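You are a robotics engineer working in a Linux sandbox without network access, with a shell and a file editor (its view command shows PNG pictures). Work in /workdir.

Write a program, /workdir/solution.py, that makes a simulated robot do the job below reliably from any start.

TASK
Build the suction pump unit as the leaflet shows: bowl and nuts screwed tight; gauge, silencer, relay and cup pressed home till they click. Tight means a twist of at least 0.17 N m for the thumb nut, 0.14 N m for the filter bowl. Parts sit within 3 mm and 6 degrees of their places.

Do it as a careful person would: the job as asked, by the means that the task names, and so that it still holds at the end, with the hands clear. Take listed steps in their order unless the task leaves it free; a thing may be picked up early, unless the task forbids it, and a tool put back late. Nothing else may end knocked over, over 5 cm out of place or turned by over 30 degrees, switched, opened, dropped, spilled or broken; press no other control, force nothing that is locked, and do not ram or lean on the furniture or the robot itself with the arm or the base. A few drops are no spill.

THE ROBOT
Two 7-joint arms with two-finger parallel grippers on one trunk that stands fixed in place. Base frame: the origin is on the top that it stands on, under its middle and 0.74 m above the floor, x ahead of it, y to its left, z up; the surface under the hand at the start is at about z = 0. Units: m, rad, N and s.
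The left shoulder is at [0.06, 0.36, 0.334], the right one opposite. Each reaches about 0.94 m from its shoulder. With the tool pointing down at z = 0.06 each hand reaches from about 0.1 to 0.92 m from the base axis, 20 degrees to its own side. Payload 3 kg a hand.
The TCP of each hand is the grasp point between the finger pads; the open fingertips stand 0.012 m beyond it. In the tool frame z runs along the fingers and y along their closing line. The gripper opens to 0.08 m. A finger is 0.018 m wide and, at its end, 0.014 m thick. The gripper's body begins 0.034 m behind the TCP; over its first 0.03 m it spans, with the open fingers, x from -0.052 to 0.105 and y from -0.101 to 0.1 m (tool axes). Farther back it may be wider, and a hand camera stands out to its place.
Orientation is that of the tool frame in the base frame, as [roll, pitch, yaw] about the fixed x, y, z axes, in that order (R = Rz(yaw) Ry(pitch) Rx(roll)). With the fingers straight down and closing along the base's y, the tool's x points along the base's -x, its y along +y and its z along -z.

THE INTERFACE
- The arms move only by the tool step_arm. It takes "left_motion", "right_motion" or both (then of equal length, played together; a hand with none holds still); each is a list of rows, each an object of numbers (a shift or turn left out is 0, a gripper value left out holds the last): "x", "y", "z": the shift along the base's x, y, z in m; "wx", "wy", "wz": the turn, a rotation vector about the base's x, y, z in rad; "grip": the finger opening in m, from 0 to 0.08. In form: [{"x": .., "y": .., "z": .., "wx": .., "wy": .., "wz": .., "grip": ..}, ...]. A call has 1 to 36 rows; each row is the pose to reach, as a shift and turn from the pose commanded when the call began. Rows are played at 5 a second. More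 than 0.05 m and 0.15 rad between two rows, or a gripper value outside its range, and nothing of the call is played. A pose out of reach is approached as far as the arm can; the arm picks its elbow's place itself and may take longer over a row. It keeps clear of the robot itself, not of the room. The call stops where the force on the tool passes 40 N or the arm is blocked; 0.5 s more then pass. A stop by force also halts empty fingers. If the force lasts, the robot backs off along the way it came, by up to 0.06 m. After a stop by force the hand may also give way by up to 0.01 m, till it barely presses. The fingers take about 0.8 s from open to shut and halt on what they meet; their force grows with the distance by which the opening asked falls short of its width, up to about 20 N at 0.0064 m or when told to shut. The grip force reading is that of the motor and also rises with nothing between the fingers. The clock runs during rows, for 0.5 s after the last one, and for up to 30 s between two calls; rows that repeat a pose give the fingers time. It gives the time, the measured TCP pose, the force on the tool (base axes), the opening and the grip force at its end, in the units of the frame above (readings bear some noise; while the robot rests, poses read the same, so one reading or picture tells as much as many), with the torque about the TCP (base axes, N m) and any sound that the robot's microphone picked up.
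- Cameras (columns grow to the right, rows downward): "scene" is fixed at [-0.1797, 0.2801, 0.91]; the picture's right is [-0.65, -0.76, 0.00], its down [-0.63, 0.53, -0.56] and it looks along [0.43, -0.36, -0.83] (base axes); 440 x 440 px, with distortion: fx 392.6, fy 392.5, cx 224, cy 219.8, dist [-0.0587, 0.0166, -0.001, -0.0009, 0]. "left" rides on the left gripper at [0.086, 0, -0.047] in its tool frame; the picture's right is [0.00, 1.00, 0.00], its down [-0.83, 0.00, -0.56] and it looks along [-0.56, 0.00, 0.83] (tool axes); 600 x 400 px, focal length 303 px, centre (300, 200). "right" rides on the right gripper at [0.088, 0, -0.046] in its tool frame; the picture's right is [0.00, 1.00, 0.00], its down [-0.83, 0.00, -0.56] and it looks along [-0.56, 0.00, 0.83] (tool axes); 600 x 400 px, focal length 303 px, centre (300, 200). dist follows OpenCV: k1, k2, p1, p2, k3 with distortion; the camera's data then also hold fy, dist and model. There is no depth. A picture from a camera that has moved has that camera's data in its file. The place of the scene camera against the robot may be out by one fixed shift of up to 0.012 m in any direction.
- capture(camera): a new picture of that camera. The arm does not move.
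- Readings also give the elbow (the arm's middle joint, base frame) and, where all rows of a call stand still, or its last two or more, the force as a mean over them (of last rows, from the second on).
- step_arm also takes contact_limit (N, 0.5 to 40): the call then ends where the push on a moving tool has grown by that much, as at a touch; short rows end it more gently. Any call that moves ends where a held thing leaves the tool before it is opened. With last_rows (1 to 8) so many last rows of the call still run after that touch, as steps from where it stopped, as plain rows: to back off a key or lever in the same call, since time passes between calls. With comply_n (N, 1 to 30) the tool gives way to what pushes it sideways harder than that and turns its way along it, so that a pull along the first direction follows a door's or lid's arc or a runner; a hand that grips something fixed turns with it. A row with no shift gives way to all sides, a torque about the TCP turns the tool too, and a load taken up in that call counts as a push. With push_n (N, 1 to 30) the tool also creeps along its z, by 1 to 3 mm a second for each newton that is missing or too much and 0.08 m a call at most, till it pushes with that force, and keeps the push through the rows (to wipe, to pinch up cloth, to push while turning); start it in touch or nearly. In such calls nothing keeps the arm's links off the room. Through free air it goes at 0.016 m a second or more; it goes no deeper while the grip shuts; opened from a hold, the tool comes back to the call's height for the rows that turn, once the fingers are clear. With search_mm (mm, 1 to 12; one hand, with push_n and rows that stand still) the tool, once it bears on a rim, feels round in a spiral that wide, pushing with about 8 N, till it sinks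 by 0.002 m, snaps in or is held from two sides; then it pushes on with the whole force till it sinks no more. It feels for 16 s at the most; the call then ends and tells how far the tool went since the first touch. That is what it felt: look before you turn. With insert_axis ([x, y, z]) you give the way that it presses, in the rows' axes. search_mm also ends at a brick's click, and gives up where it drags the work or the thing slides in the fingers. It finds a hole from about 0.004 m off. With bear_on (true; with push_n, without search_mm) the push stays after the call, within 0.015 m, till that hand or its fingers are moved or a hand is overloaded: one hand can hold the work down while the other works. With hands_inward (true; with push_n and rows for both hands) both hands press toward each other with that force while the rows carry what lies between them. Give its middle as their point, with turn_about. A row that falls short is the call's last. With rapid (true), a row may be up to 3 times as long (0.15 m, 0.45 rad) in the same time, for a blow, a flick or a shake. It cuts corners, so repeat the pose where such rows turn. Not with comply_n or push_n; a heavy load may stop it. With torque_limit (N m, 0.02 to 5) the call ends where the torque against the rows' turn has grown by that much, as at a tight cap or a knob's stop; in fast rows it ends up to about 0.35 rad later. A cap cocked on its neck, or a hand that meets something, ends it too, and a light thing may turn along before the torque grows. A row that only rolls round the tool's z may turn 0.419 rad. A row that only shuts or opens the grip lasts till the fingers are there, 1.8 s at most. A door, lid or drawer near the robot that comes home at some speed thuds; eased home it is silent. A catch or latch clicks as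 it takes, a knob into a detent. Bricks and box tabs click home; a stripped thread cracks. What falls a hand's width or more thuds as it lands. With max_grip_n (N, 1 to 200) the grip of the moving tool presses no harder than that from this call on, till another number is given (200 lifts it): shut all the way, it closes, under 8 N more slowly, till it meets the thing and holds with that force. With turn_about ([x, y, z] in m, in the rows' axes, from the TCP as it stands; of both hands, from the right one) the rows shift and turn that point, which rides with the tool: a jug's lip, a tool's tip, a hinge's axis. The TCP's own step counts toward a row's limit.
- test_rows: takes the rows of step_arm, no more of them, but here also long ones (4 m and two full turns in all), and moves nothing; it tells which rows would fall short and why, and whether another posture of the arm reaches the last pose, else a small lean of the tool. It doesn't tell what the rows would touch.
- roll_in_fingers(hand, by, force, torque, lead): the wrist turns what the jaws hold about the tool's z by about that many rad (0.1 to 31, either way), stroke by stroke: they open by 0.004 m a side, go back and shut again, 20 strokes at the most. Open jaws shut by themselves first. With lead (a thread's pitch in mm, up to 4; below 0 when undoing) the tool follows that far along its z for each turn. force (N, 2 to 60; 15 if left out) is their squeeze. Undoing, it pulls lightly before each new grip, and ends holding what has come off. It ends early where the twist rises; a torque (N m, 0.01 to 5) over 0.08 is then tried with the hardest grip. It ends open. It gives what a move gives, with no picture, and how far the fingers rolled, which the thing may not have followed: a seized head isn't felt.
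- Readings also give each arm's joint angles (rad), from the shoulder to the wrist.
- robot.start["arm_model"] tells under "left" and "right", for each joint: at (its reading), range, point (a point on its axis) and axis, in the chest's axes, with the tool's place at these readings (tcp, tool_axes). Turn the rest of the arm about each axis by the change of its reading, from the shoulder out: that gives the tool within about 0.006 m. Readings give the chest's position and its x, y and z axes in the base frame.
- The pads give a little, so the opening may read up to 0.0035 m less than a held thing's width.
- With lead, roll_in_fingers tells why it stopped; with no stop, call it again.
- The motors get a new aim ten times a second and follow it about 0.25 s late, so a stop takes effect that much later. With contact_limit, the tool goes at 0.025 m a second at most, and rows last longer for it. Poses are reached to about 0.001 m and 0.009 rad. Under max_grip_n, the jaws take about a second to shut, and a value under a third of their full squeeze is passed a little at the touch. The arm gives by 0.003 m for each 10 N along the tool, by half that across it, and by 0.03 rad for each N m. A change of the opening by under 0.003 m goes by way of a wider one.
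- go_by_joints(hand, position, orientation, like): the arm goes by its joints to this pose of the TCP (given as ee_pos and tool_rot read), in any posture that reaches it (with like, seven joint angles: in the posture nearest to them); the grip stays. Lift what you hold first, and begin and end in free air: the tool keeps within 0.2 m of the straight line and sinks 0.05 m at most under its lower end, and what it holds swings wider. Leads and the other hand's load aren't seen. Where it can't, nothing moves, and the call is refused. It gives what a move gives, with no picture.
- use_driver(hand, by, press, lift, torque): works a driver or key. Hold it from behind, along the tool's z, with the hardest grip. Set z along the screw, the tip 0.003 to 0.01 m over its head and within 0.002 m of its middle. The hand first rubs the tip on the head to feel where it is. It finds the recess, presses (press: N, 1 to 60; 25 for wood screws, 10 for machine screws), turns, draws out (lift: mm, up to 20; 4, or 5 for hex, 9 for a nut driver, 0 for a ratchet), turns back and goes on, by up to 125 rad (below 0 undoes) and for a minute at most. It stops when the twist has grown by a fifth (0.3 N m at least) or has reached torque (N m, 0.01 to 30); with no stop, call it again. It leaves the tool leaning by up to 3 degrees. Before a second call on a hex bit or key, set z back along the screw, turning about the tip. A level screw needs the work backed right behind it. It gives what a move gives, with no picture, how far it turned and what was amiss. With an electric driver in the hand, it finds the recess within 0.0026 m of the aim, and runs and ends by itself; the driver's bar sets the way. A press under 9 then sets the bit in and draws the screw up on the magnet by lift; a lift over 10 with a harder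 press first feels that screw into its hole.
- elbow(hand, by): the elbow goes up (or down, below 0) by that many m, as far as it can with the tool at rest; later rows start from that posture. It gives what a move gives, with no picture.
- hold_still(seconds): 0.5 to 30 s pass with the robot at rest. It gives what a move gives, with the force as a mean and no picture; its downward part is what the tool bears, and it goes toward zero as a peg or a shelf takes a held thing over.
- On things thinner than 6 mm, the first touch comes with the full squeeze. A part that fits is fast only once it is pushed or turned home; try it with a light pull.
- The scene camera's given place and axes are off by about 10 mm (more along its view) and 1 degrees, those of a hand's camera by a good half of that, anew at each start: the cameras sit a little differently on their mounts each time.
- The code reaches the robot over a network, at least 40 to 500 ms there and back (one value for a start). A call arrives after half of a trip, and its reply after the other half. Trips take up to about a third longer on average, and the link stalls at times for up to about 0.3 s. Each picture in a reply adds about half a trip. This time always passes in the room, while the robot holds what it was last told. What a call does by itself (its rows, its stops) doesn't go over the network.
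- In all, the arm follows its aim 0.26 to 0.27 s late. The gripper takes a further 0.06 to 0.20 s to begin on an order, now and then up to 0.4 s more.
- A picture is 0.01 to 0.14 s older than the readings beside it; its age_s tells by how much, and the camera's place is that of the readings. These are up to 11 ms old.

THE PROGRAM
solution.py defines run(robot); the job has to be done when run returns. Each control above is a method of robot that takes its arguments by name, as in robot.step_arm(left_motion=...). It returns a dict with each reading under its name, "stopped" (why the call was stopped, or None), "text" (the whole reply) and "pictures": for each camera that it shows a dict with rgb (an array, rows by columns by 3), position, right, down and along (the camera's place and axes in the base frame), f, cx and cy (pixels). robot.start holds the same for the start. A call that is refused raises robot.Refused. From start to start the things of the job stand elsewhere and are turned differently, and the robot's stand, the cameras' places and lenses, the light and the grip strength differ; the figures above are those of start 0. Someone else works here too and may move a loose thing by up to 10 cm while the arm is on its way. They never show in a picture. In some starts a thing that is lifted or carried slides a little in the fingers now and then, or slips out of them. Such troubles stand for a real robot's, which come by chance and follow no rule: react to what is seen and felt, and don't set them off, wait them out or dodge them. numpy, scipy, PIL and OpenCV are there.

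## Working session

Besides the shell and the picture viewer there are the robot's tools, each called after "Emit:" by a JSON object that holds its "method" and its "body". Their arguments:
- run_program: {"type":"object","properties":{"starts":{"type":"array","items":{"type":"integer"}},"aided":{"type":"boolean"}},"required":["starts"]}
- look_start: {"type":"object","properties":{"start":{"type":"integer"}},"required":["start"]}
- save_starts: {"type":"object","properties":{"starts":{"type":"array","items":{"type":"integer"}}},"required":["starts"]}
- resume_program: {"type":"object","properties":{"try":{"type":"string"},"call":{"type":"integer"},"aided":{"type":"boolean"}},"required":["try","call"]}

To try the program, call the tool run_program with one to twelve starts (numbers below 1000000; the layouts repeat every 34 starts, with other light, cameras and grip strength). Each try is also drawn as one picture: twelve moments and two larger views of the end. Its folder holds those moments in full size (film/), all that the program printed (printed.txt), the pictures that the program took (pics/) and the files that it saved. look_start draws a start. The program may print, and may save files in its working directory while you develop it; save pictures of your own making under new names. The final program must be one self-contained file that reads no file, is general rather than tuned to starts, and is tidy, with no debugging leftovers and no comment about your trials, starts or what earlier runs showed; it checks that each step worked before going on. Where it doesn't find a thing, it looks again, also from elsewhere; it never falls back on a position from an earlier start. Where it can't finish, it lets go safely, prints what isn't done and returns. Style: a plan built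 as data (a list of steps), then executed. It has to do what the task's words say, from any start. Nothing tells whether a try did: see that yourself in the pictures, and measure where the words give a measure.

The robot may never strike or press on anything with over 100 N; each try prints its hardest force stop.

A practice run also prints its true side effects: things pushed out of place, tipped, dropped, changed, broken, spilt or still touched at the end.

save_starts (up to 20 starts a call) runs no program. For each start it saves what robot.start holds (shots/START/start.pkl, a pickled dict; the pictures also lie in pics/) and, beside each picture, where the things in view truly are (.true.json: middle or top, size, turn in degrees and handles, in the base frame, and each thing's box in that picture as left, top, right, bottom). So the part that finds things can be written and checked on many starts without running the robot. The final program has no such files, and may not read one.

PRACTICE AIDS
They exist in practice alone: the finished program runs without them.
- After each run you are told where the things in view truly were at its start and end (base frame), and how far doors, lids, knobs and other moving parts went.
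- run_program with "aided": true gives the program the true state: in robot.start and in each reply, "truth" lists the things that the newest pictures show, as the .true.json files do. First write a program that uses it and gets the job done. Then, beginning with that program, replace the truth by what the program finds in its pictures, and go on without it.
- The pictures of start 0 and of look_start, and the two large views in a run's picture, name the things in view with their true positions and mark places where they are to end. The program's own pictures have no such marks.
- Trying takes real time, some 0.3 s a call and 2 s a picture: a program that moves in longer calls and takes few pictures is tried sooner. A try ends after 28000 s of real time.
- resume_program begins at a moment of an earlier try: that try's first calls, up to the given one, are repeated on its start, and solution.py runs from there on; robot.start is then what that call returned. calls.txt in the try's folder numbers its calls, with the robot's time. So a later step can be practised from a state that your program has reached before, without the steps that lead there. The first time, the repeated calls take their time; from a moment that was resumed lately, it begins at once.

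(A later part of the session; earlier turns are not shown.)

```bash
cd /workdir && cat src/c_arms.py src/e_body.py
```

```text
# ---------------------------------------------------------------- the arms' geometry

HANDS = ('right', 'left')
OTHER = {'left': 'right', 'right': 'left'}
BASES = {'left': np.array([0.06, 0.36, 0.0]), 'right': np.array([0.06, -0.36, 0.0])}
LINKS = [frame(turn(0, twist * QUARTER), (a, 0, 0)) @ shift(0, 0, d) for twist, a, d in (
    (0, 0, 0.334), (-1, 0, 0), (1, 0, 0.316), (1, 0.0825, 0), (-1, -0.0825, 0.384), (1, 0, 0), (1, 0.088, 0))]
TOOL = frame(turn(2, np.pi), (0, 0, 0.207))
# Joint angle = reading * sign + offset.
JOINT_SIGNS = {'left': np.array([-1, 1, -1, -1, -1, -1, -1]), 'right': np.array([1, 1, 1, -1, 1, -1, 1])}
JOINT_OFFSETS = np.array([0, 0, 0, 0, 0, np.pi, 0])

# Balls that cover each link: link, x, y, z, radius.
BALLS = np.array([
    (0, 0, -75, 0, 57), (0, 0, -20, 0, 60), (0, 0, -15, -70, 62), (0, 0, 0, -120, 60), (0, 0, 0, -170, 60),
    (1, 0, 0, 20, 60), (1, 0, 0, 75, 57), (1, 0, -70, 20, 62), (1, 0, -120, 0, 60), (1, 0, -170, 0, 58),
    (2, 0, 0, -100, 60), (2, 20, 10, -55, 60), (2, 82, 60, 0, 55), (2, 70, 25, -10, 58),
    (3, 0, 0, 20, 57), (3, 0, 0, 60, 55), (3, -50, 40, 20, 60), (3, -82, 95, 0, 60),
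    (4, 0, 0, -230, 60), (4, 0, 30, -190, 52), (4, 0, 70, -140, 37), (4, 0, 80, -100, 36), (4, 0, 85, -55, 40),
    (4, 0, 80, 0, 52), (4, 0, 35, 0, 52),
    (5, 0, 0, 5, 52), (5, 45, 10, 0, 52), (5, 88, 40, 0, 50), (5, 88, -15, 0, 48),
    (6, 0, 0, 75, 48), (6, 0, 65, 82, 27), (6, 0, -65, 88, 20)], float)
BALL_LINKS, BALL_CENTRES, BALL_RADII = BALLS[:, 0].astype(int), BALLS[:, 1:4] * MM, BALLS[:, 4] * MM
HAND_BALLS = np.array([(0, y, -64, 42) for y in (-75, -25, 25, 75)] + [
    (92, 0, -54, 26), (50, 0, -75, 22), (-35, 0, -63, 32), (0, 35, -10, 32), (0, -35, -10, 32)]) * MM
# The hand as boxes in the tool frame: x0, x1, y0, y1, z0, z1. A finger's y counts from its pad.
PALM_BOXES = [(-23, 23, -102, 102, -100, -34), (-31, 31, -45, 45, -100, -70), (-52, -20, -19, 19, -83, -42),
              (73, 107, -15, 15, -72, -35), (20, 80, -7, 7, -95, -58)]
FINGER_BOXES = [(-9, 9, 0, 14, -5, 12), (-9, 9, 4, 18, -11, -5), (-10, 10, 9, 22, -18, -11), (-10.5, 10.5, 10, 26, -34, -18)]
WRIST_BOXES = [(-44, 44, -44, 44, -215, -100), (-28, 28, -92, -40, -150, -98), (-20, 20, 40, 85, -135, -100)]
POLE = Thing('pole', Shape(
    Solid(rod(22, 100, 100, at=(-14, 0), sides=8).lower, rod(30, 900, 900, at=(-155, 0), sides=8).lower, 'dark'),
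    slab(-210, -70, -90, 90, 780, 1100, 'dark'), rod(54, 0, 45, 'grey', (-8, 0), sides=12),
    rod(48, 45, 80, 'dark', (-8, 0), sides=8), slab(-125, 64, -30, 30, 72, 110, 'dark'), spacing=1))
FEET = Thing('feet', Shape(*[s for y in (-360, 360) for s in (
    rod(80, 0, 140, 'white', (58, y), flare=62, sides=12),
    slab(-96, 58, y - 96, y + 96, 0, 20), slab(-75, 58, y - 82, y + 82, 20, 95))], spacing=1))
# The robot's controls keep these balls of a hand (x, y, z, radius) off a line through each foot.
GUARDS = np.array([(0, y, -53, 153) for y in (-48, 0, 48)] + [(94, 0, -71, 115), (-55, 0, -56, 106)]) * MM
FOOT_LINES = np.vstack([np.linspace((-0.054, 0, 0.047), (0.005, 0, 0.124), 8) + base for base in BASES.values()])
RESTS = {hand: np.array([[swivel, -0.6, 0, -2.0, 0, 1.5, 0], [swivel, -0.5, 0, -2.2, 0, 1.7, 0]])
         for hand, swivel in (('left', 0.6), ('right', 0.0))}


def forward(hand, q):
    """The poses of the seven links and of the tool, for one posture or an array of postures."""
    q = np.asarray(q, float)
    pose, poses = shift(BASES[hand]), []
    for k, link in enumerate(LINKS):
        pose = pose @ link @ spin(q[..., k])
        poses.append(pose)
    return np.stack(poses + [pose @ TOOL], -3)


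def inverse(hand, pose, q7):
    """The two postures that reach a tool pose for each angle of the last joint; NaN where there is none."""
    wrist = pose @ inv(TOOL) @ spin(-q7) @ inv(LINKS[6])
    to_shoulder = BASES[hand] + LINKS[0][:3, 3] - wrist[..., :3, 3]
    offset, upper, fore = LINKS[3][0, 3], -LINKS[2][1, 3], LINKS[4][1, 3]
    a, b = np.hypot(upper, offset), np.hypot(fore, offset)
    with np.errstate(invalid='ignore'):
        q4 = (np.arccos((a * a + b * b - norm(to_shoulder) ** 2) / (2 * a * b))
              + np.arctan2(upper, offset) + np.arctan2(fore, offset) - 2 * np.pi)
        in4 = turn(2, -q4) @ [-offset, -upper, 0] - [-offset, fore, 0]
        in6 = np.einsum('...ji,...j->...i', wrist[..., :3, :3], to_shoulder)
        spread = np.arccos(in4[..., 1] / norm(in6[..., :2]))
    postures = []
    for side in (1, -1):
        q6 = (np.arctan2(in6[..., 0], in6[..., 1]) + side * spread + 1) % (2 * np.pi) - 1
        r5 = wrist[..., :3, :3] @ turn(2, -q6) @ turn(0, -QUARTER)
        in5 = np.einsum('...ji,...j->...i', r5, to_shoulder) * np.sign(in4[..., :1])
        q5 = np.arctan2(-in5[..., 1], in5[..., 0])
        r3 = r5 @ turn(2, -q5) @ turn(0, QUARTER) @ turn(2, -q4) @ turn(0, -QUARTER)
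        for lean in (1, -1):
            q1 = np.arctan2(lean * r3[..., 1, 2], lean * r3[..., 0, 2])
            q2 = lean * np.arccos(np.clip(r3[..., 2, 2], -1, 1))
            q3 = np.arctan2(lean * r3[..., 2, 1], -lean * r3[..., 2, 0])
            postures.append(np.stack([q1, q2, q3, q4, q5, q6, q7 + 0 * q1], -1))
    return np.stack(postures, -2)


def follow(hand, q, poses):
    """The postures along a row of tool poses when the joints move as little as they can."""
    q, postures = np.array(q, float), []
    for pose in poses:
        for _ in range(3):
            links = forward(hand, q)
            axes, tool = links[:7, :3, 2], links[7]
            jacobian = np.hstack([np.cross(axes, tool[:3, 3] - links[:7, :3, 3]), axes]).T
            miss = np.r_[pose[:3, 3] - tool[:3, 3], rotvec(pose[:3, :3] @ tool[:3, :3].T)]
            q = q + jacobian.T @ np.linalg.solve(jacobian @ jacobian.T + 1e-4 * np.eye(6), miss)
        postures.append(q if norm(miss[:3]) < 0.003 else q * np.nan)
    return np.array(postures)


def waypoints(hand, start, goal):
    """Postures from start to goal, so close together that the tool keeps near a straight line between them."""
    for pieces in range(int(np.abs(goal - start)[:6].max() / 1.2) + 1, 8):
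        stops = np.linspace(start, goal, 8 * pieces + 1)
        track = forward(hand, stops)[:, 7, :3, 3]
        legs = [track[8 * k:8 * k + 9] for k in range(pieces)]
        if all(norm(leg - np.linspace(leg[0], leg[-1], 9)).max() < 0.12
               and leg[:, 2].min() > leg[[0, -1], 2].min() - 0.03 for leg in legs):
            break
    return stops[::8]


def link_balls(links):
    carriers = links[..., BALL_LINKS, :, :]
    return np.einsum('...bij,bj->...bi', carriers[..., :3, :3], BALL_CENTRES) + carriers[..., :3, 3]


def hand_boxes(opening, fingers_only=False):
    boxes = [] if fingers_only else list(PALM_BOXES)
    half = opening / 2 / MM
    for x0, x1, y0, y1, z0, z1 in FINGER_BOXES:
        boxes += [(x0, x1, half + y0, half + y1, z0, z1), (x0, x1, -half - y1, -half - y0, z0, z1)]
    return np.array(boxes).reshape(-1, 3, 2) * MM


def box_points(boxes, spacing):
    """Points along the edges of boxes."""
    points = []
    for box in boxes:
        ticks = [np.linspace(low, high, int((high - low) / spacing) + 2) for low, high in box]
        grid = np.stack(np.meshgrid(*ticks), -1).reshape(-1, 3)
        points.append(grid[(grid[:, :, None] == box).any(2).sum(1) >= 2])
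    return np.vstack(points)


@cache
def hand_model(opening):
    boxes = hand_boxes(opening)
    return boxes, box_points(boxes, 0.03)


def box_distance(boxes, points):
    """Signed distance from points to the nearest of some boxes."""
    middles, halves = (a.astype(np.float32)[..., None] for a in (boxes.mean(2), np.diff(boxes)[..., 0] / 2))
    flat, nearest = np.ascontiguousarray(points.reshape(-1, 3).T, np.float32), []
    for at in range(0, flat.shape[1] + 1, 2000):
        beyond = np.abs(flat[:, at:at + 2000] - middles) - halves
        nearest.append((np.sqrt((np.maximum(beyond, 0) ** 2).sum(1)) + np.minimum(beyond.max(1), 0)).min(0))
    return np.hstack(nearest).reshape(points.shape[:-1])


def arm_balls(hand, q):
    """Centres and radii of balls that cover an arm with its hand."""
    links = forward(hand, q)
    return np.vstack([link_balls(links), apply(links[7], HAND_BALLS[:, :3])]), np.r_[BALL_RADII, HAND_BALLS[:, 3]]


class Space:
    """What one arm has to keep clear of: furniture, the things on the table, the other arm and itself.

    Gaps to the robot's own body are counted short, since its controls insist on more room there.
    """

    def __init__(self, hand, limits, furniture, things, other_q, shunned=()):
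        self.hand, self.limits, self.furniture, self.shunned = hand, limits, furniture, shunned
        self.points = np.vstack([t.cloud() for t in things] + [np.full((1, 3), 9.0)]).astype(np.float32)
        self.points = self.points[self.points[:, 2] > 0.002]
        cells = np.unique(np.rint(self.points[self.points[:, 2] > 0.015] / 0.01) @ [1e6, 1e3, 1], return_index=True)[1]
        self.tree = cKDTree(self.points[self.points[:, 2] > 0.015][cells])
        self.balls, self.radii = arm_balls(OTHER[hand], other_q)

    def hand_gap(self, poses, opening, load=None, reach=0.04):
        """The room round the hand, and round a load given as points in the tool frame, at each tool pose."""
        boxes, probes = hand_model(round(opening, 3))
        if load is not None:
            bounds = np.stack([load.min(0), load.max(0)], -1)[None]
            boxes, probes = np.vstack([boxes, bounds]), np.vstack([probes, box_points(bounds, 0.03)])
        probes, back = apply(poses, probes), inv(poses).astype(np.float32)
        low, high = probes.min(1) - reach, probes.max(1) + reach
        guard = (norm(apply(poses, GUARDS[:, :3])[:, :, None] - FOOT_LINES).min(2) - GUARDS[:, 3]).min(1)
        gap = np.minimum(np.interp(guard, (-0.016, 0.008, 0.02), (-0.004, 0.008, 0.04)), probes[..., 2].min(1)).clip(None, reach)
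        for thing in self.furniture + [POLE, FEET]:
            near = (gap > -0.008) & (thing.distance((low + high) / 2) < norm(high - low) / 2)
            if near.any():
                gap[near] = np.minimum(gap[near], thing.distance(probes[near]).min(1) - 0.002)
        near = (norm(self.balls - poses[:, None, :3, 3]) < 0.3).any(0)
        if near.any():
            gap = np.minimum(gap, (box_distance(boxes, apply(back, self.balls[near])) - self.radii[near]).min(1) - 0.025)
        live = np.flatnonzero((low[:, 2] < 0.1) & (gap > -min(reach, 0.008)))
        for part in np.array_split(live, len(live) // 24 + 1) if len(live) else ():
            near = self.points[((self.points > low[part].min(0)) & (self.points < high[part].max(0))).all(1)]
            x, y, z = local = np.swapaxes(back[part, :3, :3] @ near.T + back[part, :3, 3:], 0, 1)
            below = boxes[len(PALM_BOXES):, :, 1].max(0) + reach
            k, point = np.nonzero((z < reach - 0.034) | (z < below[2]) & (np.abs(y) < below[1])
                                  & (np.abs(x) < np.abs(boxes[len(PALM_BOXES):, 0]).max() + reach))
            np.minimum.at(gap, part[k], box_distance(boxes, local[:, k, point].T))
        return gap

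    def arm_gap(self, q):
        """The room round the arm's links in each posture."""
        links = forward(self.hand, q)
        balls = link_balls(links)
        free, far, near, inner = BALL_LINKS >= 2, BALL_LINKS >= 4, BALL_LINKS <= 1, BALL_LINKS <= 3
        gaps = [balls[:, free, 2] - BALL_RADII[free],
                self.tree.query(balls[:, far], distance_upper_bound=0.1)[0] - BALL_RADII[far] - 0.003,
                POLE.distance(balls[:, free]) - BALL_RADII[free],
                FEET.distance(balls[:, far]) - BALL_RADII[far] - 0.035,
                (norm(balls[:, :, None] - self.balls) - self.radii).min(2) - BALL_RADII - 0.01,
                (norm(balls[:, far, None] - balls[:, None, near]) - BALL_RADII[near]).min(2) - BALL_RADII[far] - 0.005,
                box_distance(hand_boxes(0.08), apply(inv(links[:, 7]), balls[:, inner])) - BALL_RADII[inner] - 0.015]
        return np.hstack(gaps + [t.distance(balls[:, free]) - BALL_RADII[free] for t in self.furniture]).min(1)

    def joint_room(self, q):
        return np.nan_to_num(np.minimum(q - self.limits[0], self.limits[1] - q), nan=-1).min(-1)

    def allows(self, postures):
        return self.joint_room(postures).min() > 0.04 and self.arm_gap(postures).min() > 0.012

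    def strain(self, q):
        """How awkward each posture is: twisted, folded, stretched, near a joint's end or like one that was refused."""
        room = np.minimum(q - self.limits[0], self.limits[1] - q)
        tight = np.maximum(0, 1 - room / [0.4, 0.3, 0.4, 0.3, 0.4, 0.4, 0.4])
        twist = q ** 2 @ [0.03, 0, 0.3, 0, 0.15, 0, 0.01]
        refused = sum(5.0 * (np.abs(q - other).max(-1) < 0.3) for other in self.shunned)
        return twist + 2 * (tight ** 2).sum(-1) + 4 * np.maximum(0, q[..., 3] + 0.9) ** 2 + refused

    def stigma(self, poses):
        """The cost of each tool pose for being like one that led to trouble."""
        bad = forward(self.hand, np.reshape(self.shunned, (-1, 7)))[:, 7]
        apart = np.abs(poses[:, None] - bad)[..., :3, :] / [0.2, 0.2, 0.2, 0.015]
        return 4.0 * (apart.max((2, 3)) < 1).sum(1)

    def solutions(self, poses, step=0.1):
        """All postures within the joints' range that reach some tool poses, each with its pose's index."""
        q7 = np.arange(self.limits[0, 6] + 0.05, self.limits[1, 6] - 0.05, step)
        q = inverse(self.hand, poses[:, None], q7).reshape(len(poses), 4 * len(q7), 7)
        which, k = np.nonzero(self.joint_room(q) > 0.04)
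        return which, q[which, k]

    def choices(self, which, q, costs, count, margin=0.012):
        """So many cheap postures with the links in the clear, all unlike each other: cost, pose's index, posture.

        Of those that differ only in the last joint, two are taken.
        """
        costs, kept = costs + self.strain(q), []
        waiting = np.argsort(costs)[:np.isfinite(costs).sum()]
        for _ in range(25):
            if not len(waiting) or len(kept) > count + 3:
                break
            batch, waiting = waiting[:80], waiting[80:]
            gaps = self.arm_gap(q[batch])
            costs[batch] += np.where(gaps > margin, 2 * np.maximum(0, 1 - gaps / 0.05) ** 2, np.inf)
            batch = batch[np.argsort(costs[batch])[:(gaps > margin).sum()]]
            while len(batch):
                best = q[batch[0]]
                joints = 6 if any(np.abs(best - q[k])[:6].max() < 0.2 for k in kept) else 7
                kept.append(batch[0])
                batch, waiting = (some[np.abs(q[some] - best)[:, :joints].max(1) > 0.2] for some in (batch, waiting))
        return sorted(((costs[k], which[k], q[k]) for k in kept), key=first)[:count]

    def roomier(self, q, opening, load):
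        """A posture near q from which the hand can swing off safely: q itself, unless the hand is close to something."""
        steps = 0.05 * unit(lattice((0, 1, -1), (0, 1, -1), (0, 1)))
        poses = shift(np.multiply.outer([0.25, 0.5, 1], steps)) @ forward(self.hand, q)[7]
        gaps = self.hand_gap(poses.reshape(-1, 4, 4), opening, load).reshape(3, -1)
        for k in np.argsort(-gaps.sum(0)) if gaps[0, 0] < 0.015 else ():
            if gaps[2, k] > gaps[0, 0] + 0.004 and gaps[:, k].min() > gaps[0, 0] - 0.001:
                if self.allows(line := follow(self.hand, q, poses[:, k])):
                    return line[-1]
        return q

    def route(self, start, goal, opening, load, trail):
        """Postures to pass on the way from start to goal, the goal included; None where there is no way.

        Ways grow from both ends: by lifting the hand, by chance, by the posture of rest and back along the arm's trail.
        """
        def slack(q):
            hand = self.hand_gap(forward(self.hand, q)[:, 7], opening, load)
            return np.minimum(hand - 0.03, self.arm_gap(q) - 0.02)

        ends = np.array([start, goal])
        allowed = np.minimum(slack(ends), 0) - 0.002

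        def clear(a, b):
            q = np.linspace(a, b, int(np.abs(b - a).max() / 0.05) + 2)
            away = np.abs(q[:, None] - ends).max(2)
            need = np.minimum((allowed + 0.02 * np.maximum(away - 0.3, 0)).min(1), 0)
            return all((slack(q[k::4]) >= need[k::4]).all() for k in (2, 0, 1, 3) if len(q) > k)

        if clear(start, goal):
            return [goal]
        random, trees = np.random.default_rng(len(self.shunned)), [[[start]], [[goal]]]
        lifted = [(side, follow(self.hand, q, shift(np.outer([0.04, 0.08, 0.12], UP)) @ forward(self.hand, q)[7])[-1])
                  for side, q in enumerate(ends)]
        known, chance = [(1, RESTS[self.hand][0])] + [(0, q) for q in trail[::-1]], [(0, None), (1, None)]
        for side, via in lifted + 8 * chance + known + 50 * chance:
            tree = trees[side]
            if via is None:
                root = tree[random.integers(len(tree))][-1]
                via = root + random.uniform(0, 0.7) * (ends[1 - side] - root) + random.normal(0, 0.3, 7) - 0.15 * np.eye(7)[1]
            if self.joint_room(via) < 0.06 or self.strain(via) > 5 or slack(via[None])[0] < 0:
                continue
            joined = []
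            for paths in (tree, trees[1 - side]):
                nearest = sorted(paths, key=lambda path: 0.3 * len(path) + norm(path[-1] - via))[:2]
                if not (path := next((path for path in nearest if clear(path[-1], via)), None)):
                    break
                joined.append(path)
            if len(joined) == 2:
                way = joined[0] + [via] + joined[1][::-1]
                return (way[::-1] if side else way)[1:]
            tree += [path + [via] for path in joined]
        return None


# ---------------------------------------------------------------- the robot

class Body:
    """The robot's controls and its latest readings."""

    def __init__(self, robot):
        self.robot, self.reading, self.clicks = robot, robot.start, 0
        self.limits = {h: np.sort(np.array(robot.start['arm_model'][h]['range']).T * JOINT_SIGNS[h] + JOINT_OFFSETS, 0)
                       for h in HANDS}

    def call(self, control, **arguments):
        try:
            reply = getattr(self.robot, control)(**arguments)
        except self.robot.Refused as refusal:
            raise Trouble(f'{control} was refused: {refusal}') from None
        if 'clock' in reply:
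            self.reading = reply
        self.clicks += any(sound in str(reply.get('heard')) for sound in ('click', 'snap'))
        return reply

    def joints(self, hand):
        return np.array(self.reading[hand + '_joint angles']) * JOINT_SIGNS[hand] + JOINT_OFFSETS

    def pose(self, hand):
        rot = Rotation.from_euler('xyz', self.reading[hand + '_tool_rot']).as_matrix()
        return frame(rot, self.reading[hand + '_ee_pos'])

    def opening(self, hand):
        return self.reading[hand + '_opening']

    def grip(self, hand, opening):
        self.call('step_arm', **{hand + '_motion': [{'grip': float(np.clip(opening, 0, 0.08))}]})

    def motion(self, hand, pose, pace=0.02, **fingers):
        """The rows that take the tool straight to a pose, by so many metres each."""
        start = self.pose(hand)
        way = np.r_[pose[:3, 3] - start[:3, 3], rotvec(pose[:3, :3] @ start[:3, :3].T)]
        count = min(36, int(max(norm(way[:3]) / pace, norm(way[3:]) / 0.13)) + 1)
        return {hand + '_motion': [dict(zip(('x', 'y', 'z', 'wx', 'wy', 'wz'), (way * (k + 1) / count).tolist()), **fingers)
                                   for k in range(count)]}

    def reaches(self, hand, pose):
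        """Whether the robot would take the tool straight to a pose."""
        return 'would fall short' not in self.call('test_rows', **self.motion(hand, pose))['text']

    def glide(self, hand, pose, limit, pace=0.02):
        """Moves the tool straight to a pose, or until it pushes with so many newtons. Tells whether it got there."""
        reply = self.call('step_arm', **self.motion(hand, pose, pace), contact_limit=limit)
        return not reply['stopped'] and norm(self.pose(hand)[:3, 3] - pose[:3, 3]) < 0.005

    def nudge(self, hand, offset, limit, pace=0.02):
        return self.glide(hand, shift(offset) @ self.pose(hand), limit, pace)

    def grope(self, hand):
        """Feels round in a spiral for the way down."""
        self.call('step_arm', **{hand + '_motion': [{'x': 0.0}] * 3}, push_n=8, search_mm=3, insert_axis=[0, 0, -1])

    def wind(self, hand, stroke, shut, wide):
        """Grips, rolls the wrist by a stroke, lets go and rolls back. Tells whether a twist cut that short."""
        count, axis = int(np.ceil(stroke / 0.418)), self.pose(hand)[:3, 2]
        rolls = [dict(zip(('wx', 'wy', 'wz'), (angle * axis).tolist())) for angle in np.linspace(0, stroke, count + 1)]
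        rows = [{**rolls[0], 'grip': shut}, *rolls[1:], rolls[-1], {**rolls[-1], 'grip': wide}, *rolls[-2::-1]]
        if stopped := self.call('step_arm', **{hand + '_motion': rows}, torque_limit=0.12)['stopped']:
            self.grip(hand, wide)
        return bool(stopped)

    def swing_to(self, hand, q):
        """Goes to a posture by the joints. False if the robot refuses to."""
        pose = forward(hand, q)[7]
        try:
            reply = self.call('go_by_joints', hand=hand, position=pose[:3, 3].tolist(), orientation=euler(pose),
                              like=((q - JOINT_OFFSETS) * JOINT_SIGNS[hand]).tolist())
        except Trouble:
            return False
        if reply['stopped']:
            raise Trouble(reply['stopped'])
        return True
```

```bash
cd /workdir && cat src/f_bench.py
```

```text
# ---------------------------------------------------------------- what is known about the bench

HEADINGS = np.arange(12) * np.pi / 6
SURE = 0.25


def fence(*solids):
    return Thing('fence', Shape(*solids, spacing=1))


# Routes keep above LOW_ZONE. Until the room has been measured, they also keep out of the zones where it might be.
LOW_ZONE = fence(slab(-200, 800, -1400, 700, 0, 50))
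UNKNOWN_ZONES = fence(
    slab(-200, 800, -1400, 700, 0, 110), slab(700, 900, -1400, 900, 0, 1500),
    Solid(slab(450, 900, -1400, 400, 0, 0).lower, slab(650, 900, -1400, 400, 0, 320).upper, 'grey'))


def overlap(a, b):
    return min(a.distance(b.centre), b.distance(a.centre)) < 0.003


def behind_balls(eye, points, balls, radii):
    """Whether any of some balls lies between an eye and each point."""
    rays = points - eye
    along = np.clip(rays @ (balls - eye).T / (rays * rays).sum(1)[:, None], 0, 1)
    return (norm(eye + along[..., None] * rays[:, None] - balls) < radii).any(1)


class Bench:
    """The room and the work as the cameras have shown them, and the ways to move and look among them."""

    def __init__(self, body, kit):
        self.body, self.kit, self.held = body, Counter(kit), None
        self.cameras = {h: Camera(h, inv(body.pose(h)) @ given_pose(body.reading['pictures'][h])) for h in HANDS}
        self.shunned, self.trails = ({hand: [] for hand in HANDS} for _ in range(2))
        self.wall, self.furniture, self.screens = -0.52, [UNKNOWN_ZONES], [FEET, POLE]
        self.chassis, self.boards, self.cables, self.fitted = None, [], [], []
        self.leads, self.last_seen = {}, {}

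    # ---- the model

    def unfitted(self):
        """How many parts of each kind must be lying about."""
        return self.kit - Counter(part.name for part in self.fitted + [self.held] if part)

    def loose(self):
        """The likeliest reading of the leads: no two parts in one place, and no more of a kind than there are."""
        kept, left = [], self.unfitted()
        for lead in sorted(self.leads, key=self.leads.get, reverse=True):
            if left[lead.name] and not any(overlap(lead, other) for other in kept):
                kept.append(lead)
                left[lead.name] -= 1
        return kept

    def assembly(self, without=None):
        """The chassis and the parts fitted to it, whose poses are kept in its frame."""
        parts = [t.at(self.chassis.pose @ t.pose) for t in self.fitted if t is not without]
        return [self.chassis] + parts if self.chassis else []

    def things(self, without=None):
        return self.assembly(without) + [t for t in self.boards + self.cables + self.loose() if t is not without]

    def space(self, hand, things, other_q=None, transit=False):
        walls = [fence(slab(-1000, 1000, -2000, self.wall / MM + 12 * transit, 0, 1500))] + self.furniture + [LOW_ZONE] * transit
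        other_q = RESTS[OTHER[hand]][0] if other_q is None else other_q
        return Space(hand, self.body.limits[hand], walls, things, other_q, self.shunned[hand])

    def forget(self, thing):
        self.leads = {lead: score for lead, score in self.leads.items() if not overlap(lead, thing)}

    # ---- moving

    def travel(self, hand, postures, load=None):
        """Takes an arm through free air to the first of some postures that it can get to, and tells which."""
        body, opening, trail = self.body, self.body.opening(hand), self.trails[hand]
        space = self.space(hand, self.things(), body.joints(OTHER[hand]), transit=True)

        def slide_to(q):
            return np.abs(q - body.joints(hand)).max() < 0.01 or body.glide(hand, forward(hand, q)[7], 8)

        def advance(start, q):
            """A leg that the robot refuses is halved, and the tool slides along the short piece that stays refused."""
            if body.swing_to(hand, q):
                return np.abs(body.joints(hand) - q).max() < 0.15
            if np.abs(q - start).max() > 0.3:
                return advance(start, (start + q) / 2) and advance((start + q) / 2, q)
            pose = forward(hand, q)[7]
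            line = follow(hand, body.joints(hand), between(body.pose(hand), pose, [0.33, 0.67, 1]))
            return space.allows(line) and np.abs(line[-1] - q).max() < 0.35 and body.reaches(hand, pose) and slide_to(q)

        def swing_to(q):
            trail.append(body.joints(hand))
            stops = waypoints(hand, trail[-1], q)
            if not (arrived := all(map(advance, stops, stops[1:]))):
                self.shunned[hand].append(q)
            return arrived

        slide_to(space.roomier(body.joints(hand), opening, load))
        for k, q in enumerate(postures[:5]):
            goal = space.roomier(q, opening, load)
            for _ in range(2):
                if not (way := space.route(body.joints(hand), goal, opening, load, trail[-12:])):
                    break
                if all(map(swing_to, way)) and (goal is q or slide_to(q)):
                    return k
        self.shunned[hand] += list(postures[:5])
        raise Trouble(f'the {hand} arm found no way')

    def park(self, hand):
        if np.abs(self.body.joints(hand) - RESTS[hand])[:, :6].max(1).min() > 0.1:
            self.travel(hand, RESTS[hand])
        self.trails[hand].clear()

    def free_spots(self):
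        """Level spots on the table and the boards with room all round, the best first."""
        spots = lattice(np.arange(0.16, 0.52, 0.02), np.arange(self.wall + 0.12, 0.3, 0.02), [0.004])
        ring = spots[:, None] + 0.035 * turn(2, HEADINGS)[:, 0]
        on_board = np.min([board.distance(ring) for board in self.boards], 0) < 0
        spots[:, 2] = BOARD_TOP * on_board[:, 0]
        raised = np.vstack([points[points[:, 2] > BOARD_TOP * (t in self.boards) + 0.002, :2]
                            for t in self.things() for points in [t.cloud()]])
        room = np.min([cKDTree(raised).query(spots[:, :2])[0], FEET.distance(spots) - 0.06]
                      + [t.distance(spots + 0.004 * UP) - 0.03 for t in self.screens], 0)
        worth = np.minimum(room, 0.11) - 0.05 * norm(spots - self.chassis.centre) - 0.05 * np.ptp(on_board * 1, axis=1)
        return spots[np.argsort(-worth)]

    # ---- looking

    def snap(self, hand):
        picture = self.body.call('capture', camera=hand)['pictures'][hand]
        other = self.holder() if self.held and self.held.hand != hand else ()
        return View(picture, self.cameras[hand], self.body.pose(hand), self.body.opening(hand), other)

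    def look(self, target, distance, tilt, hands=None, headings=HEADINGS, unlike=(), cover=None):
        """A picture of a point from about that far off and that far from plumb, or None if no camera gets there.

        It is taken from another side than the views in unlike, and shows as many of the points in cover as it can.
        """
        target = np.asarray(target, float)
        reach, heading, pitch, lean = lattice(distance * np.array([1, 1.25, 1.55]), headings,
                                              tilt + np.array([0, -0.25, 0.25, 0.5]), (0, 0.4, -0.4)).T
        rots = turn(2, heading) @ turn(0, lean) @ turn(1, np.arccos(MOUNT[2, 2]) - pitch) @ DOWN
        tools = frame(rots, target - reach[:, None] * (rots @ MOUNT[:3, 2]) - rots @ MOUNT[:3, 3])
        eyes = tools @ MOUNT
        costs = 2 * np.abs(angle_between(-eyes[:, :3, 2], UP) - tilt) + 8 * (reach - distance)
        for view in unlike:
            costs += 3 * np.maximum(0, 0.9 - angle_between(eyes[:, :3, 2], view.pose[:3, 2]))
            costs += np.maximum(0, 1.2 - angle_between(eyes[:, :3, 0], view.pose[:3, 0]))
        if cover is not None:
            local = apply(inv(eyes), cover[norm(cover - target) < 0.35])
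            costs -= 3 * (np.abs(local[..., :2]) < local[..., 2:] * [0.8, 0.5]).all(-1).mean(1)
        near = [t for t in self.things() if t.distance(target) > 0.008] + self.holder()
        for thing, offset in product(self.screens + near, ((0.012, 0, 0), (-0.012, 0, 0), (0, 0.012, 0), (0, -0.012, 0))):
            costs += thing.hides(eyes[:, :3, 3], np.tile(target + offset, (len(eyes), 1)))
        for hand in hands or sorted(HANDS, key=lambda h: norm(BASES[h] - target) + 0.1 * (h == 'left')):
            space = self.space(hand, self.things(), self.body.joints(OTHER[hand]) if self.held else None, transit=True)
            usable = np.flatnonzero(space.hand_gap(tools, 0.08) > 0.02)
            usable = usable[np.argsort(costs[usable])[:150]]
            which, q = space.solutions(tools[usable], 0.2)
            prices = costs[usable][which] + 0.3 * np.abs(q - self.body.joints(hand)).max(1)
            prices[space.strain(q) > 4] = np.inf
            postures = [q for _, k, q in space.choices(which, q, prices, 10, 0.02)
                        if not self.behind_arm(hand, q, eyes[usable[k], :3, 3], target[None])[0]]
            try:
                if postures:
                    self.held or self.park(OTHER[hand])
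                    self.travel(hand, postures)
                    return self.snap(hand)
            except Trouble:
                continue
        return None

    def holder(self):
        """The hand that holds a part, if one does, as a thing that hides others."""
        hands = [self.held.hand] if self.held else []
        return [Thing('hand', hand_shape(round(self.body.opening(hand), 4)), self.body.pose(hand)) for hand in hands]

    def both_views(self, target):
        """Pictures of the held part: by its hand's camera and, if it can get there, by the other one from aslant."""
        hand = self.held.hand
        heading = np.arctan2(*self.body.pose(hand)[1::-1, 1])
        side = self.look(target, 0.21, 1.0, [OTHER[hand]], heading + np.radians([35, -35, 55, -55, 125, -125, 145, -145]))
        self.park(OTHER[hand])
        return [self.snap(hand)] + [side] * bool(side)

    @staticmethod
    def behind_arm(hand, q, eye, points):
        upper = BALL_LINKS <= 4
        return behind_balls(eye, points, link_balls(forward(hand, q))[upper], BALL_RADII[upper])

    def look_round(self, target, sights, hands=None):
        """Pictures of a point from different sides, one for each distance and tilt as far as they can be had."""
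        views = []
        for distance, tilt in sights:
            views += filter(None, [self.look(target, distance, tilt, hands, unlike=views)])
        return views

    def sweep(self, distance, tilt, least, near=None):
        """Pictures that cover the table, those near a point first, till no patch of so many unseen spots is left."""
        unseen = lattice(np.arange(-0.02, 0.6, 0.025), np.arange(self.wall + 0.02, 0.36, 0.025), [0.02])
        unseen = unseen[np.min([t.distance(unseen) for t in self.screens], 0) > 0.012]
        while len(unseen):
            crowd = (norm(unseen[:, None] - unseen) < 0.6 * distance).sum(1)
            if crowd.max() < least:
                return
            target = unseen[(crowd / (1 if near is None else 0.03 + norm(unseen - near))).argmax()]
            view, done = self.look(target, distance, tilt, cover=unseen), norm(unseen - target) < 0.06
            if view:
                seen = view.shows(unseen, self.screens, 30) & (norm(unseen - view.eye) < 1.4 * distance)
                for hand in HANDS:
                    seen &= ~self.behind_arm(hand, self.body.joints(hand), view.eye, unseen)
                done |= seen
                yield view
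            unseen = unseen[~done]

    # ---- getting to know the bench

    def survey(self):
        """Finds the room, the chassis, the boards and the parts, and calibrates the cameras on the chassis."""
        self.chassis, self.boards, self.leads = None, [], {}
        self.park('left')
        walls = [self.look((0.3, -0.6, 0), 0.45, 0.75, ['right'], [-QUARTER])]
        if walls[0] is None:
            raise Trouble('the side wall could not be looked at')
        self.wall = (wall_foot(walls) or self.wall - 0.025) + 0.025
        fronts = self.front_views(0.42)
        overviews = list(self.sweep(0.34, 0, 12))
        self.find_chassis(overviews)
        self.wall = wall_foot(walls + overviews) or self.wall
        self.find_furniture(fronts)
        self.find_boards(overviews)
        for view in overviews:
            self.notice(view, KINDS)

    def find_furniture(self, views):
        leaflet, panel = Thing('leaflet', LEAFLET), Thing('panel', PANEL)
        for distance in (0.5, 0.36, None):
            options = [[locate(leaflet, views, (0.54, y, -1.8), (0.72, y + 0.08, -1.35)) for y in self.wall + ticks(0.2, 0.1) + 0.4],
                       [locate(panel, views, (0.35, self.wall + 0.6, 0), (0.6, self.wall + 1.0, 0), 0.02)]]
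            leaflet, panel = (max((fit(t, views, (5, 4, 3, 2), FLAT) for t in kind), key=lambda t: agreement(t, views))
                              for kind in options)
            if min(agreement(leaflet, views), agreement(panel, views)) > 0.3:
                break
            if not distance:
                raise Trouble('the leaflet and the switch panel were not made out')
            views = self.front_views(distance) or views
        stand = Thing('stand', LEAFLET_STAND, leaflet.pose)
        back = max(0.7, apply(stand.pose, stand.shape.corners)[:, 0].max())
        self.furniture = [stand, panel, fence(slab(back / MM, 1200, -1400, 900, 0, 1500))]
        self.screens, self.cables = [FEET, POLE, stand, panel], [Thing('cables', CABLES, panel.pose)]

    def front_views(self, distance):
        return [view for y, hand in ((self.wall + 0.42, 'right'), (self.wall + 0.85, 'left'))
                if (view := self.look((0.5, y, 0), distance, 0.55, [hand, OTHER[hand]], [0, 0.4, -0.4]))]

    def find_chassis(self, views):
        rough = locate(Thing('chassis', CHASSIS), views, (0.1, self.wall + 0.1, -np.pi), (0.5, 0.25, np.pi))
        self.chassis = rough
        sights = ((0.24, 0.58), (0.24, 0.3), (0.16, 0.58), (0.18, 0.75))
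        close = [view for hand in HANDS for view in self.look_round(rough.centre - 0.02 * UP, sights, [hand])]
        if any(sum(view.camera is camera for view in close) < 2 for camera in self.cameras.values()):
            raise Trouble('the chassis could not be looked at with both cameras')
        options = [rough.at(rough.pose @ spin(angle)) for angle in (0, np.pi)]
        self.chassis = calibrate(options, close, views)
        if agreement(self.chassis, close) < 0.35:
            raise Trouble('the chassis was not made out')

    def find_boards(self, views):
        """Finds two patches of wood, and tells by their edges which is the small board and which the large."""
        taken, readings, score = [self.chassis], [], cache(partial(agreement, views=views, occluders=self.screens))
        for _ in range(2):
            rough = locate(Thing('board', SMALL_BOARD), views, (0.1, self.wall + 0.05, 0), (0.5, 0.3, np.pi),
                           allowed=lambda spots: np.min([t.distance(spots) for t in taken], 0) > 0.05)
            readings.append([max((fit(relocate(Thing('board', shape, rough.pose @ spin(angle)), views, 0.045, 0.15),
                                      views, (6, 4, 3, 2), FLAT, self.screens) for angle in (0, QUARTER)), key=score)
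                             for shape in (SMALL_BOARD, LARGE_BOARD)])
            taken.append(max(readings[-1], key=score))
        small, large = max(((a[0], b[1]) for a, b in (readings, readings[::-1])), key=lambda pair: sum(map(score, pair)))
        laden = either_way(Thing('board', LADEN_BOARD, large.pose), views, self.screens)
        self.boards = [either_way(small, views, self.screens), large.at(laden.pose)]

    # ---- finding the parts

    def notice(self, view, names, on_chassis=False):
        """Notes the parts of some kinds that a picture seems to show."""
        solid = self.screens + ([] if on_chassis else [self.chassis])

        def allowed(spots):
            inside = (spots[:, 0] > -0.1) & (spots[:, 0] < 0.7) & (spots[:, 1] > self.wall) & (spots[:, 1] < 0.5)
            seen = view.shows(spots, self.screens)
            return inside & seen & (np.min([t.distance(spots * [1, 1, 0.2]) for t in solid], 0) > 0)

        for name in names:
            for score, thing in sightings(view, name, allowed):
                rivals = [lead for lead in self.leads if lead.name == name and overlap(lead, thing)]
                if score > max([0.2] + [self.leads[lead] for lead in rivals]) and not self.in_assembly(thing):
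                    self.leads = {lead: s for lead, s in self.leads.items() if lead not in rivals} | {thing: score}

    def in_assembly(self, thing):
        """Whether a supposed part is really a piece of the chassis or one of the parts fitted to it."""
        return any(t.distance(thing.centre) < (0.015 if t.name == thing.name else 0) for t in self.assembly())

    def missing(self):
        return list(self.unfitted() - Counter(lead.name for lead in self.loose()))

    def examine(self, lead):
        """Looks closely at a lead from two sides, and corrects or drops it and the leads round it."""
        views = self.look_round(lead.centre, [(0.16, 0.58)] * 2)
        self.last_seen[lead.name] = lead.centre
        if len(views) < 2:
            del self.leads[lead]
            return []
        self.boards = [fit(board, views, (4, 3, 2), FLAT, self.things(board)) if board.distance(lead.centre) < 0.06 else board
                       for board in self.boards]
        studied = []
        for old in [t for t in self.leads if norm(t.centre - lead.centre) < 0.13]:
            occluders = self.screens + [t for t in self.things() if t.name in KINDS and not overlap(t, old)] + [self.chassis]
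            if old is lead or all(view.shows(old.centre[None], occluders, 35)[0] for view in views):
                del self.leads[old]
                score, thing = study(old.name, views, old.centre, occluders)
                if score > SURE:
                    self.leads[thing] = score + 0.15
                    studied += [thing] * (old is lead)
        for view in views:
            self.notice(view, set(self.missing() + [lead.name] * (not studied)))
        return studied

    def follow_leads(self, name):
        for _ in range(6):
            leads = [t for t in self.loose() if t.name == name] or [t for t in self.leads if t.name == name]
            if not leads:
                return None
            for thing in self.examine(max(leads, key=self.leads.get)):
                if thing in self.loose():
                    return thing
                self.leads.pop(thing, None)
        return None

    def find(self, name):
        """A loose part of a kind, seen closely just now. If no lead is borne out, the table is searched again."""
        if thing := self.follow_leads(name):
            return thing
        for distance, tilt in ((0.28, 0.1), (0.24, 0.55)):
            for view in self.sweep(distance, tilt, 1, self.last_seen.get(name)):
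                self.notice(view, set(self.missing() + [name]), on_chassis=True)
                if thing := self.follow_leads(name):
                    return thing
        raise Trouble(f'no {name} was found')

    def refit_chassis(self, views, occluders=()):
        """Corrects the chassis's pose from close pictures, and tells how far that moved it."""
        old, occluders = self.chassis, [*occluders, *self.assembly()[1:]]
        score = partial(agreement, views=views, occluders=occluders)
        options = [fit(old, views, (3, 2, 1.5), FLAT, occluders)]
        if len(views) < 2 and score(old) > 0.7 * score(options[0]) > 0.3:
            return 0.0
        if score(options[0]) < 0.45:
            options += [fit(relocate(old, views, *span), views, (5, 3, 2, 1.5), FLAT, occluders)
                        for span in ((0.015, 0.1), (0.1, 0.4))]
        if score(new := max(options, key=score)) < 0.25:
            raise Trouble('the chassis is not where it was')
        self.chassis = new
        return norm(new.cloud() - old.cloud()).max()
```

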